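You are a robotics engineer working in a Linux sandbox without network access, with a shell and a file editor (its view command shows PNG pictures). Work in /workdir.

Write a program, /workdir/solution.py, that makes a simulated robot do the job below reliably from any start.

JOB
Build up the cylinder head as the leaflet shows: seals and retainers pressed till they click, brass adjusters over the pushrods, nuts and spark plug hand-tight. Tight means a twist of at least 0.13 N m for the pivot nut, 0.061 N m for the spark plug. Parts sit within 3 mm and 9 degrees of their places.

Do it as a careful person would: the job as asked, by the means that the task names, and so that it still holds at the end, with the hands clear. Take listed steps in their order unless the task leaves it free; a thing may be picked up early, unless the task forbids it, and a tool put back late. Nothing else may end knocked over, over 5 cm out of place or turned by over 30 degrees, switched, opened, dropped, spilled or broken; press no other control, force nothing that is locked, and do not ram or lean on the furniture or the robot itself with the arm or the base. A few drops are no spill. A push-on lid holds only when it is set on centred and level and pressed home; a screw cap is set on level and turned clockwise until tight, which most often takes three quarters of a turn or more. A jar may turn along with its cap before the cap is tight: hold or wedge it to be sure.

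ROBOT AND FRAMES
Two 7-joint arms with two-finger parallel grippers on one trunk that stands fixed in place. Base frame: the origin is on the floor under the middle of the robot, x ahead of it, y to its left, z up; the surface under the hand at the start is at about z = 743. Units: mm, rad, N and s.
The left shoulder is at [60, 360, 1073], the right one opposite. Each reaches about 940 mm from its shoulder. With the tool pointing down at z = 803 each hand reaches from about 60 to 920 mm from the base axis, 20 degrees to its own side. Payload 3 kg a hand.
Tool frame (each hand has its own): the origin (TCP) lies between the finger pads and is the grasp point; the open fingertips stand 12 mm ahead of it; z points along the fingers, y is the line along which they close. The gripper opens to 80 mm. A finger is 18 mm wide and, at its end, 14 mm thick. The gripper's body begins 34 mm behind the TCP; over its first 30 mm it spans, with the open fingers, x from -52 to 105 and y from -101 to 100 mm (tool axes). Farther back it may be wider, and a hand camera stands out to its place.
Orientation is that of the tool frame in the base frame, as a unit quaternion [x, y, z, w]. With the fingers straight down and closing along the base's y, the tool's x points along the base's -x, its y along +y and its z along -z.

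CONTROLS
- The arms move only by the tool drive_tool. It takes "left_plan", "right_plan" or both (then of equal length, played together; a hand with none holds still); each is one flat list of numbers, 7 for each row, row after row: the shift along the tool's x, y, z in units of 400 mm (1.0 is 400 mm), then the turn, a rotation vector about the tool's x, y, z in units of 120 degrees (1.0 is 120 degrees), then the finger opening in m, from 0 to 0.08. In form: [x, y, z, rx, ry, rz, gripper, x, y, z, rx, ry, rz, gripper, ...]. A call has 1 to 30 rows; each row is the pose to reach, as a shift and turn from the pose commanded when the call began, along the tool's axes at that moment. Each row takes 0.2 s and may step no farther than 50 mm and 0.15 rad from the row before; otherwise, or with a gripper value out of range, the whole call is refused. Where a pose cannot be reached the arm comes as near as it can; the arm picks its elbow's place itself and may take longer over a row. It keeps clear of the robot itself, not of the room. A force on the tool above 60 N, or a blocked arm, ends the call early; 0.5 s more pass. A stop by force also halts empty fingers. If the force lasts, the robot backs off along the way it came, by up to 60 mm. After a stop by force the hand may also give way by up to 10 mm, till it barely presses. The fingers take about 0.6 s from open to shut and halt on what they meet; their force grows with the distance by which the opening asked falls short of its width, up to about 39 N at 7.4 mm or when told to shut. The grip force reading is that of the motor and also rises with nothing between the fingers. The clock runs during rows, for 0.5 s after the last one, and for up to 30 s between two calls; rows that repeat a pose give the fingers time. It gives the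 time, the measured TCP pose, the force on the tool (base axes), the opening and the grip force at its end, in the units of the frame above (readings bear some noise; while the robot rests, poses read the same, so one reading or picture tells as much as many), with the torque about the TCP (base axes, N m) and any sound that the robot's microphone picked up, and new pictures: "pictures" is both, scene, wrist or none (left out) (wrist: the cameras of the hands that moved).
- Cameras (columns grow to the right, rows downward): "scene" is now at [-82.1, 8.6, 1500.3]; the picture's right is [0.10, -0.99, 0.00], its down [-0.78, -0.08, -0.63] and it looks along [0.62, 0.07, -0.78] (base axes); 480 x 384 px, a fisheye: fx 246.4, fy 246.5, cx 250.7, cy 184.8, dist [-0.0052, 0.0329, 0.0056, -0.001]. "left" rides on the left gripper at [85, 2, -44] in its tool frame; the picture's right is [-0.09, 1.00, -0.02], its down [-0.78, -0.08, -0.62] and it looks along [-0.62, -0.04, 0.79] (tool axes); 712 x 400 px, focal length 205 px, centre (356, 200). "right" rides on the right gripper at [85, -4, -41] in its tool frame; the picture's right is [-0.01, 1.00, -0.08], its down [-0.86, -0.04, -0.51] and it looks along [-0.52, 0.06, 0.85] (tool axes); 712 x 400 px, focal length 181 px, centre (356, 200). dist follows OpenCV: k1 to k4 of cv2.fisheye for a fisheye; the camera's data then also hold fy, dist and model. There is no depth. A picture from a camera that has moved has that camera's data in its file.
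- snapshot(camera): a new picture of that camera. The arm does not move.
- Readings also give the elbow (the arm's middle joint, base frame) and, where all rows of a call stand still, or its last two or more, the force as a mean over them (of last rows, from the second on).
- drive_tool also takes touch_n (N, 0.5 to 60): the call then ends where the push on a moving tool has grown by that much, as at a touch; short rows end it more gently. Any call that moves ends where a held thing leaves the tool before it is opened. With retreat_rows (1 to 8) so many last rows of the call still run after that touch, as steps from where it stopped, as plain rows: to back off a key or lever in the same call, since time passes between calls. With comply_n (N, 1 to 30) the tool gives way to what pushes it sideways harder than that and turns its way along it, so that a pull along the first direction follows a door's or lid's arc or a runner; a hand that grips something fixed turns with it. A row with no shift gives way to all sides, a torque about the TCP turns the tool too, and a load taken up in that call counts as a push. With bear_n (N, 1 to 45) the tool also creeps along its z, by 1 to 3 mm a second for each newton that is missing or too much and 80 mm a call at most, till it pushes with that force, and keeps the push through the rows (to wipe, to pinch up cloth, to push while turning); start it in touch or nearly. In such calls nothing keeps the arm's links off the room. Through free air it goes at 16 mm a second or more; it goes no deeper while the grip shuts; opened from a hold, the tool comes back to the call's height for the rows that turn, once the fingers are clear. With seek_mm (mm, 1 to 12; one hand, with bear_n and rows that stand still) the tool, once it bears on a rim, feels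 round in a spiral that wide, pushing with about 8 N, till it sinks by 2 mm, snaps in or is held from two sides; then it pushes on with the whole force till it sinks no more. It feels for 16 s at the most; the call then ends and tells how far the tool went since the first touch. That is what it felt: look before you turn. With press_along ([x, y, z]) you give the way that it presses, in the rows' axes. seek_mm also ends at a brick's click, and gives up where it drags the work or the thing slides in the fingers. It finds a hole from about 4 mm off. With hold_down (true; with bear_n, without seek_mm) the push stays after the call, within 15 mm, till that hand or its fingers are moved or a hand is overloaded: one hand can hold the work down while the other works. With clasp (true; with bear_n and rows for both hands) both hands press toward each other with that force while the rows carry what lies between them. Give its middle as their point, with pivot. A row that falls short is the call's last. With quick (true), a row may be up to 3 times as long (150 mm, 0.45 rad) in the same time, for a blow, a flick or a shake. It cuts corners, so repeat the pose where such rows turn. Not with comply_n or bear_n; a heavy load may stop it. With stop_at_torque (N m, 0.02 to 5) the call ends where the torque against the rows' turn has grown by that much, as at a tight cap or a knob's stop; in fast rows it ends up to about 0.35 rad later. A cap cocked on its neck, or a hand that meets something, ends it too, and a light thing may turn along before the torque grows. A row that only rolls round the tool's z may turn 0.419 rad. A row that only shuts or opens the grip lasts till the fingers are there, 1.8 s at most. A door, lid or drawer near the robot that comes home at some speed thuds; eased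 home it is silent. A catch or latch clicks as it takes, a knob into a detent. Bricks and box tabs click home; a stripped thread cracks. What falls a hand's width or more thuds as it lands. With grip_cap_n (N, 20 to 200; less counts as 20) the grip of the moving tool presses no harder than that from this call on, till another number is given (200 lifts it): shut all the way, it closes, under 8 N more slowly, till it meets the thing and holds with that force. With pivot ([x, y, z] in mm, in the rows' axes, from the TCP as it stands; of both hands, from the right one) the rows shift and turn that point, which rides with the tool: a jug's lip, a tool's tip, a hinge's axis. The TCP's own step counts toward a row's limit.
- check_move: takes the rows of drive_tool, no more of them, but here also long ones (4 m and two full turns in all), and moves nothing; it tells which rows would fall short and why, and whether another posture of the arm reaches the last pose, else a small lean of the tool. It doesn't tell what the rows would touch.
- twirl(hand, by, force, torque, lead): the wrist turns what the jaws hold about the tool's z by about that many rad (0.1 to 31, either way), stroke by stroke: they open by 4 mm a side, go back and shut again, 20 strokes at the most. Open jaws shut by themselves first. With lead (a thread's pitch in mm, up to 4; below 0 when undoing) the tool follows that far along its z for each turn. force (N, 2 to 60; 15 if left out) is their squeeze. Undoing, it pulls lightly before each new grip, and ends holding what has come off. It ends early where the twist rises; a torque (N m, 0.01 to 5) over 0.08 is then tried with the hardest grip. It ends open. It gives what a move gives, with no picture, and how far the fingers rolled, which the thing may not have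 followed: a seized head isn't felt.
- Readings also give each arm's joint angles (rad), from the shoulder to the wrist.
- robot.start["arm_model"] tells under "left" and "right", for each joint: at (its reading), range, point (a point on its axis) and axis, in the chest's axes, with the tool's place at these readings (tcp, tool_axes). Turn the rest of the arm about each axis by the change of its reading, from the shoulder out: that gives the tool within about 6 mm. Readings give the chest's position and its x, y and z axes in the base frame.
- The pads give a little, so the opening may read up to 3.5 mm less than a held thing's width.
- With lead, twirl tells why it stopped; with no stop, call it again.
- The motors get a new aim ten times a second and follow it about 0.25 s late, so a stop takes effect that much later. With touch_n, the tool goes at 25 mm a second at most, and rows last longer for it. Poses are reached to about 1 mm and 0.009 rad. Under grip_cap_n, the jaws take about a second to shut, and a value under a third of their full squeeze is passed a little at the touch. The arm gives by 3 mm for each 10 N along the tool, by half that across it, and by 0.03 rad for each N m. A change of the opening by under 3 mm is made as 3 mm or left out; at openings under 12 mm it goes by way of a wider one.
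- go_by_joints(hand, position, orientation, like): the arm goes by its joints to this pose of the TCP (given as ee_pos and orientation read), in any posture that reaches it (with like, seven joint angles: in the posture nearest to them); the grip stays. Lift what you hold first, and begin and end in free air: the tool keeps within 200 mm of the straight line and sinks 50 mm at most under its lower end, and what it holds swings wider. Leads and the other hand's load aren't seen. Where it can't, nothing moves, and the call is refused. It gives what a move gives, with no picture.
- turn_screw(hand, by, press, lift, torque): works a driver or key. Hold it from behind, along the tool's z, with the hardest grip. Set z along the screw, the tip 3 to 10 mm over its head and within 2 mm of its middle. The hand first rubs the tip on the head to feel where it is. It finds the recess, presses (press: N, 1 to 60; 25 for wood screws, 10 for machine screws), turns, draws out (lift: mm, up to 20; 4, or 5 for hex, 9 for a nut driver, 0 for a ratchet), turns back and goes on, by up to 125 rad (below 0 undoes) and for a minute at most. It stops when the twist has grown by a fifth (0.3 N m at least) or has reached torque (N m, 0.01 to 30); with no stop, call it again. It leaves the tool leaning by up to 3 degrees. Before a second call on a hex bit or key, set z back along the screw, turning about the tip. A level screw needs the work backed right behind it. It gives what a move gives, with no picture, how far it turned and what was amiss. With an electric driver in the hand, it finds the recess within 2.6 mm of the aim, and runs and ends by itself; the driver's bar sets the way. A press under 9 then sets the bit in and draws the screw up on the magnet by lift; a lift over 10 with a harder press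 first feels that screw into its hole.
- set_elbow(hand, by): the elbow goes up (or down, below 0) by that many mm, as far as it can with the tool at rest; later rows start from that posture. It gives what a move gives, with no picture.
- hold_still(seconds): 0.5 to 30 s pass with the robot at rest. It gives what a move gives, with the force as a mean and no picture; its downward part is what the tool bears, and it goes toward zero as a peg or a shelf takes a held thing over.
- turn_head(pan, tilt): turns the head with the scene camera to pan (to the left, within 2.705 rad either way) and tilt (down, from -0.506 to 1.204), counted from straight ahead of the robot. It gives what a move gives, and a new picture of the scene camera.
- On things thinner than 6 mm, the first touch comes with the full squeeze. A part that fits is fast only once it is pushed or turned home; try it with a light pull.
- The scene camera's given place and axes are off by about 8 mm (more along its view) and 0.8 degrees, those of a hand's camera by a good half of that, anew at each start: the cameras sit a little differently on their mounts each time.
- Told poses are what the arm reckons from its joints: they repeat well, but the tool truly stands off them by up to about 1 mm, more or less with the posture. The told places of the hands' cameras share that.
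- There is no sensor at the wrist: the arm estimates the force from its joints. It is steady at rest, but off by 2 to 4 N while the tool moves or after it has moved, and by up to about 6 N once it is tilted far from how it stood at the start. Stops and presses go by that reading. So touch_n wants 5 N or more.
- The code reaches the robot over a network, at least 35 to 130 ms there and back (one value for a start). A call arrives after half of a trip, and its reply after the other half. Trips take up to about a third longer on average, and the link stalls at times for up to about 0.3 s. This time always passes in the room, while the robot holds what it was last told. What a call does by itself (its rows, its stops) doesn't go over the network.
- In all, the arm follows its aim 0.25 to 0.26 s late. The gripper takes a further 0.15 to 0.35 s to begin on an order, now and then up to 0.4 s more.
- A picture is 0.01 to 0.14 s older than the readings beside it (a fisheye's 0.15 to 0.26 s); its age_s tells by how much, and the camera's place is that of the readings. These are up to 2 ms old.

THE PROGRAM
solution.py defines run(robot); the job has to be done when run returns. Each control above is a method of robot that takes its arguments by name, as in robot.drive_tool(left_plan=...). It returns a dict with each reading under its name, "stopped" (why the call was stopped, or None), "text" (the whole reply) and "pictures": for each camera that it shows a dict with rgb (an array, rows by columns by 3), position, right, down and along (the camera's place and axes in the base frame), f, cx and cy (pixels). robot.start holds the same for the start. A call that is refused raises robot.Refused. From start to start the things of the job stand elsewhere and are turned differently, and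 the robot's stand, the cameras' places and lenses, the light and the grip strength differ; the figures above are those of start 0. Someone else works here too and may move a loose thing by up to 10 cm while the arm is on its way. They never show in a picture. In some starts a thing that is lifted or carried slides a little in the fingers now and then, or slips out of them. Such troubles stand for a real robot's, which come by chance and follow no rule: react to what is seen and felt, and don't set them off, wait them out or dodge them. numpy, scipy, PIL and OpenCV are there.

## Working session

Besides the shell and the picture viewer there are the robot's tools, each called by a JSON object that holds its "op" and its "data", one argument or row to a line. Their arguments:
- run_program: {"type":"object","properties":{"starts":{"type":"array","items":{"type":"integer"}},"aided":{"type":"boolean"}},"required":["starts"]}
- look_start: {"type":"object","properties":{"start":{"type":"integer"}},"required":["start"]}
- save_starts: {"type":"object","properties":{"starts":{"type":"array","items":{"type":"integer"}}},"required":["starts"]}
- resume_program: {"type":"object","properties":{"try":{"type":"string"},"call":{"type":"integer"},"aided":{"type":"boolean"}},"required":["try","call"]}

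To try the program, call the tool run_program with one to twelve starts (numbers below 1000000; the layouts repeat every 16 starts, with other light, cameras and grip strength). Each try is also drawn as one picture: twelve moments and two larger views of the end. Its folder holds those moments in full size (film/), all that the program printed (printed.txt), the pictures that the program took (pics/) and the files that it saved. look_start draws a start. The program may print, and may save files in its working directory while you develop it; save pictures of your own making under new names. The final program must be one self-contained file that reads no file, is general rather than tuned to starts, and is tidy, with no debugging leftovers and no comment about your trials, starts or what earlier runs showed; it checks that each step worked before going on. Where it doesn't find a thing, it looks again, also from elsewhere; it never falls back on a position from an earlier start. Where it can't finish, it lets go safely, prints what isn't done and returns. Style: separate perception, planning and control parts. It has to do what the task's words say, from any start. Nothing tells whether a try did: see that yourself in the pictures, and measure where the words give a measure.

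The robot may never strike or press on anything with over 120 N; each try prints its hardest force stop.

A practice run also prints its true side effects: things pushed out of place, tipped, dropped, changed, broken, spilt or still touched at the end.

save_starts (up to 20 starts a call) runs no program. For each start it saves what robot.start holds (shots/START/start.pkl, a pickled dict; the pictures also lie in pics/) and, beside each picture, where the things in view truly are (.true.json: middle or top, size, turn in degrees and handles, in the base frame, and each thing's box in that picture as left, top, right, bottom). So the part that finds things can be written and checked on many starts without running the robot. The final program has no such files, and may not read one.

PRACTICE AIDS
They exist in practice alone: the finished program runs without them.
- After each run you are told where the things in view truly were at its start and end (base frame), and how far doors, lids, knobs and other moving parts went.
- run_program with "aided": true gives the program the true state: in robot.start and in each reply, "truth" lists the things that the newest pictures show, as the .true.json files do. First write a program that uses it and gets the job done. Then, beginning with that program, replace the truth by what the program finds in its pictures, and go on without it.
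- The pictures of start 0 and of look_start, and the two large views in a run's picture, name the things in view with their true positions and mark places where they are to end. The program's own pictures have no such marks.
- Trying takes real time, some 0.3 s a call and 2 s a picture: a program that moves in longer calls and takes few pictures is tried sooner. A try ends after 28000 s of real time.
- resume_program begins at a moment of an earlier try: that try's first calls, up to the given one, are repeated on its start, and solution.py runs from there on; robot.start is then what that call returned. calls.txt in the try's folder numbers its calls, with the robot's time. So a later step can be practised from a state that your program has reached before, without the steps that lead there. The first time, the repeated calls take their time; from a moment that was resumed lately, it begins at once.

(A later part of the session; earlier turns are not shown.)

View /workdir/v/t60a.png

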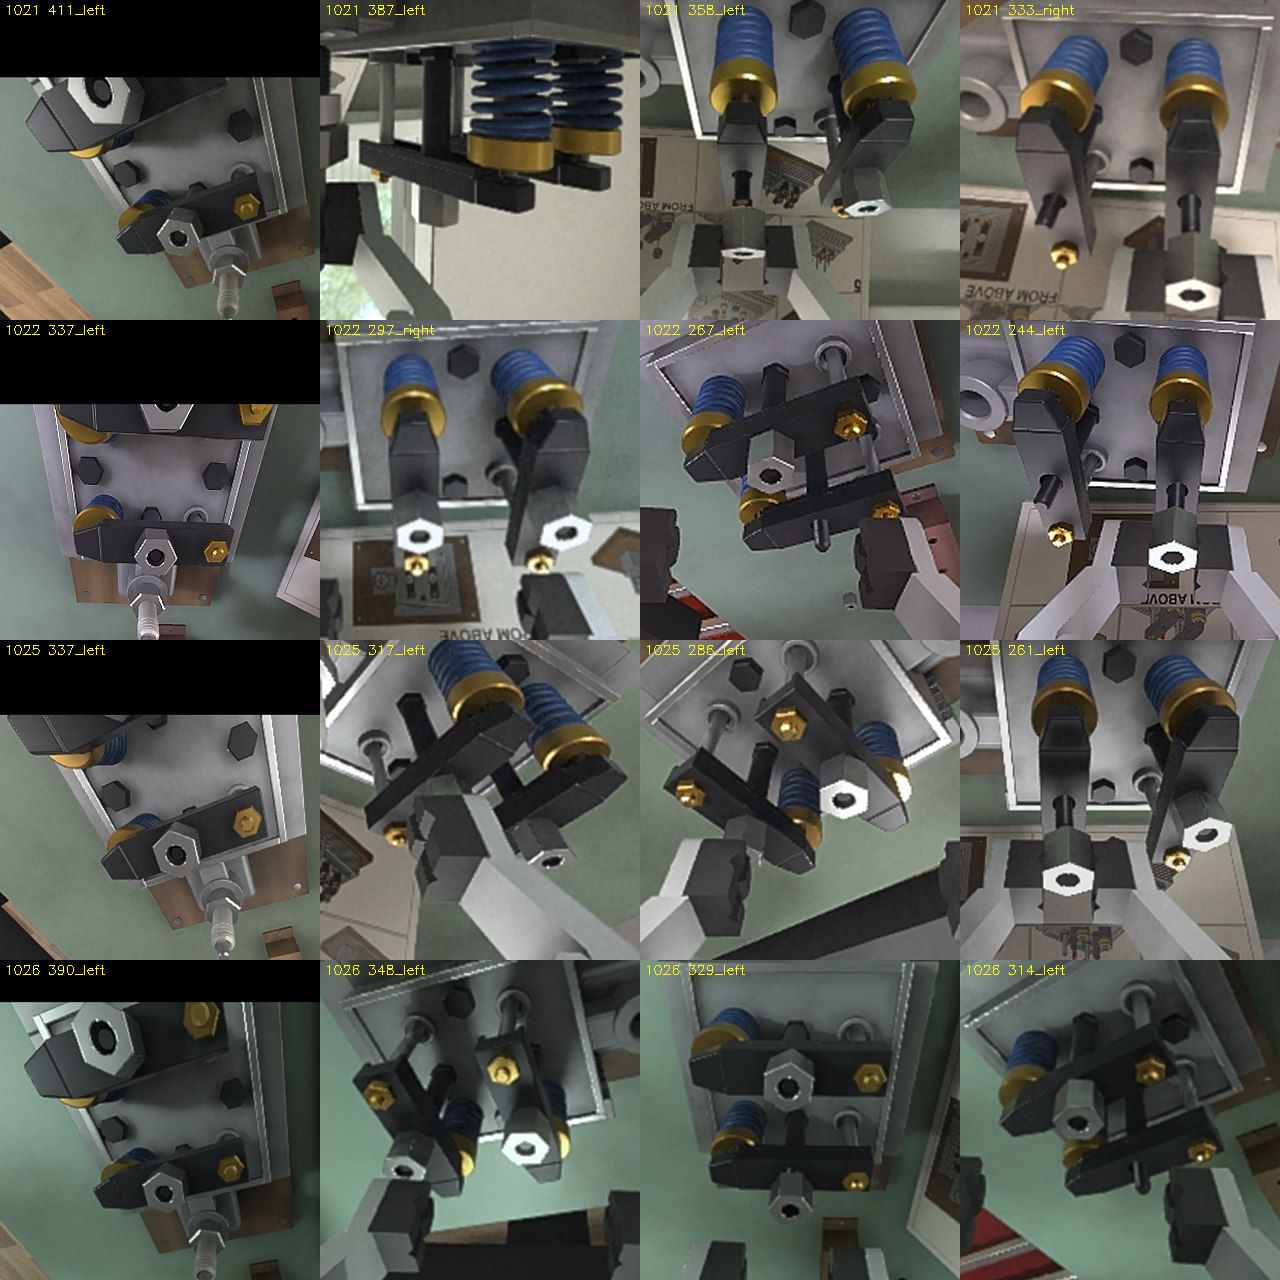

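View /workdir/v/t60b.png

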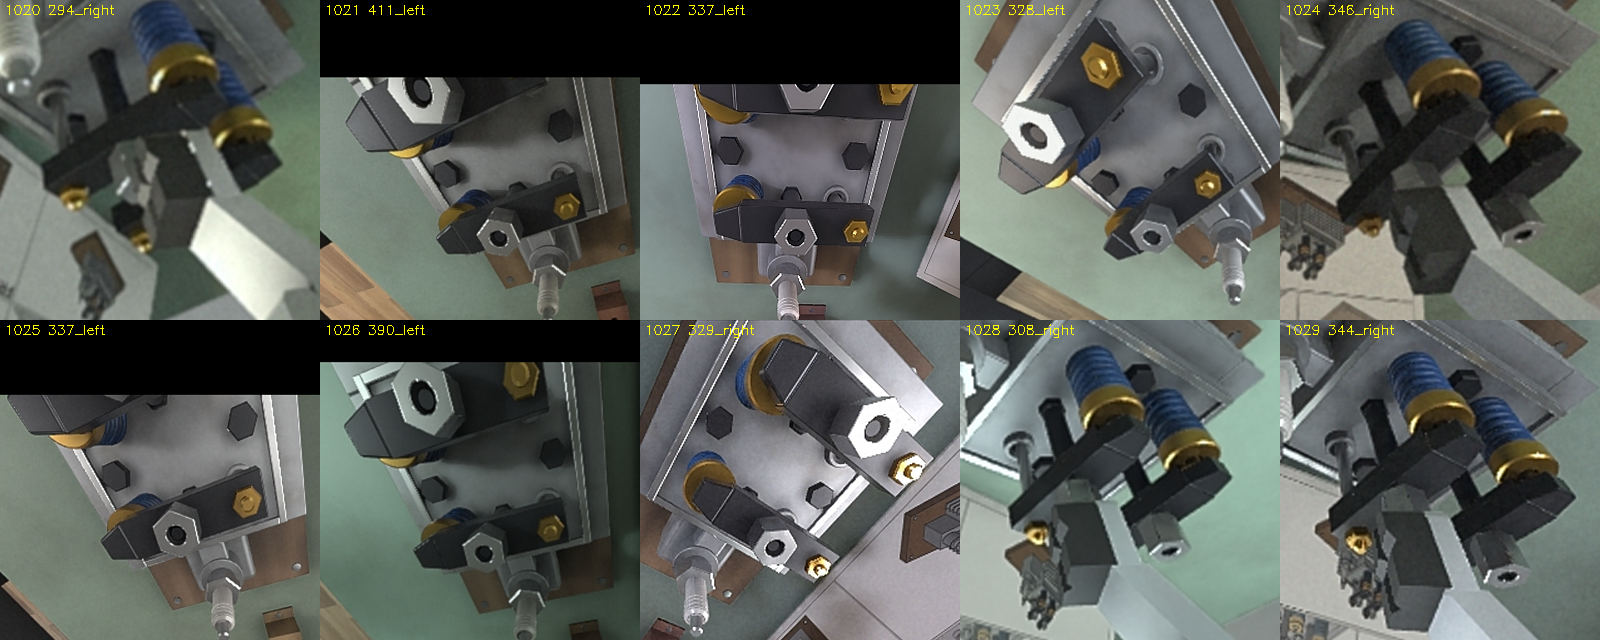

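```bash
cd /workdir && wc -l solution.py && grep -n -E "^(import|from) " solution.py; echo ---; grep -n -i -E "truth|open\(|pickle|imwrite|imread|np\.(load|save)|debug|todo:|trial|start [0-9]|sleep|earlier run" solution.py; echo --- prints; grep -n "print(" solution.py; echo --- comments; grep -n "#" solution.py | grep -v "=====" | cut -c1-170; echo ---; grep -n -A16 "def twirl" solution.py; grep -n "Thread(" solution.py; python3 -m pyflakes solution.py 2>&1 | head
```

```text
2559 solution.py
1:import itertools
2:from collections import Counter
3:from contextlib import suppress
4:from dataclasses import dataclass, field, replace
5:from functools import cache, cached_property
7:import cv2
8:import numpy as np
9:from scipy import ndimage
10:from scipy.spatial.transform import Rotation
---
2250:        while self.todo:
2556:    if fitter.todo:
--- prints
2263:                print(f"{kind}: {setback}")
2421:            print(f"the {before.kind} has slid in the fingers")
2554:        print(f"Stopped: {trouble!r}")
2557:        print("Not done:", ", ".join(kind for kind, _ in fitter.todo))
2559:        print("The cylinder head is built up.")
--- comments
13:# Geometry
244:# Models: nominal shapes in mm. The kit's size at hand is measured as one scale factor.
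247:# Head frame: origin on the deck between the studs, x toward the pushrods, z up.
284:# Rack frame: origin on the table under the block's middle, y along the block.
291:# Leaflet frame: origin in the middle of its front foot, x to the rear, y up, z along the foot.
296:# Table frame: origin in the middle of the top's front edge, x toward the wall with its window sill.
300:# Part frames: origin in the middle of the underside as fitted, z up; a rocker's adjuster at +x.
350:# Perception: cameras and edge fitting
582:# Perception: the fixed things of the scene
725:# Perception: loose parts
728:# Mean and spread of (brightness, red over green, blue over green), as logarithms against the table's.
750:    doubts: int = 0  # how often a close look may still overrule the face on which it is thought to rest
803:        axes = axes @ DOWN  # both ends are alike
841:        fits["metal"] += 0.25 * fits["shade"]  # it mirrors the table
842:        fits["brass"] += 0.6 * (look[..., 0] > 0.1)  # glare
941:    if kind == "rocker":  # end for end
945:    if kind == "pushrod":  # the gleam along it passes for one of its edges
979:    RIM = 30  # so near the table's edge, the edge itself may pass for a pushrod
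1064:    phantoms: list = field(default_factory=list)  # pushrods that seemed to stand where the fingers found none
1093:# Perception: taking stock, and close looks
1151:    if part.is_standing_rod:  # its distance is known better than one view can tell
1223:# Planning: stances and reach
1335:# Planning: room and routes
1449:# Planning: how each part gets to its place
1456:    tight: float  # N m
1457:    tips: float  # lowest height of the fingertips while they turn
1464:    width: float  # between the fingers
1465:    tips: float  # height of the fingertips on the upright part
1467:    mouth: float  # where it first meets its stem or bore
1468:    seated: float  # where it ends when it has been set in
1470:    steepest: float = 19.0  # tilt of the hand, in degrees, with which it may be set in
1471:    straddle: float = None  # for parts that click: the width of the stem beside which the fingertips press
1479:# In the leaflet's order.
1490:# Where long parts that lie flat can be gripped, the best place first: height on the part, and width there.
1503:    held: Part  # in the tool frame
1626:                cost += 12 * abs(stance.tilt * skew_in(stance.pose, part))  # the pads might ride up on the part
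1692:                tilt = np.clip(round(wrap(np.degrees(upright_tilt(grasp.held)) - 90, 180)), -21, 45)  # laid flat
1702:        for tilts in self.RIGHTING[2 * (part.kind != "retainer" or part.lying):]:  # a disc needs the fullest turn
1795:                       for spot in spots if self.room.relief.headroom(spot[None], 0) < 10  # not an overhanging end
1815:# Control: one arm
1819:CAREFUL_STRIDE = 10.0  # slow enough for a gentle stop on something unforeseen
1820:# Where a pushrod is tried next, along and across the pads, after it has missed its bore.
1990:            if self.pose.p[2] - height > 1.55 * near:  # the countersink may draw it in
1992:            if near < self.pose.p[2] - height < 1.55 * near:  # stuck aslant in the bore: stand it up
2078:# Control: getting about and looking round
2095:        self.failures = []  # stances that did not work; one that is listed twice is not tried again
2211:# Control: the job
2223:        self.clicks, self.efforts, self.tight = 0, 0, False  # clicks before, and progress since, the last setting in
2224:        self.last_seen = None  # of a part that has gone missing
2225:        self.taken_from = None  # the stance at which the held part was gripped, and the level it stood on
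2503:        rods.sort(key=lambda rod: overhang(self.bench.rack, rod.middle) > 0)  # one from a hole is safest to put back
2523:            self.crew.failures.append(option[0].stance)  # if the rod stays put, this is not repeated for ever
---
2027:    def twirl(self, by, torque, lead):
2028-        """Screw in what stands between the fingers; gives the turn made and whether it came tight."""
2029-        self.order(self.robot.twirl, hand=self.hand, by=float(by), force=60, torque=torque, lead=float(lead))
2030-        self.asked = self.opening
2031-        self.accept_pose()
2032-        return abs(float(self.reply.get("fingers rolled", 0))), "torque asked" in str(self.reply["stopped"])
2033-
2034-    def close_gently(self, width):
2035-        """Close by small steps on something that cannot give way, and let the hand give way instead."""
2036-        for opening in np.arange(width + 2, width - 5, -3):
2037-            self.drive([self.stance] * 3, opening=opening, comply_n=5)
2038-            self.accept_pose()
2039-
2040-    def shut(self):
2041-        self.drive([self.stance] * 2, opening=0.0, picture=True)
2042-        self.held_width = self.opening
2043-
1486:    "nut": Fitting(13.8, 3.5, both_sides(0.0), STUD_TOP, 53.6, 48.0, thread=Thread(1.0, 0.13, 56.7)),
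1487:    "plug": Fitting(13.0, 45.0, ((0.0, PLUG_Y),), BOSS_TOP, -5.8, -13.4, 56.0, thread=Thread(1.25, 0.061, 36.0)),
python3.13: No module named pyflakes
```

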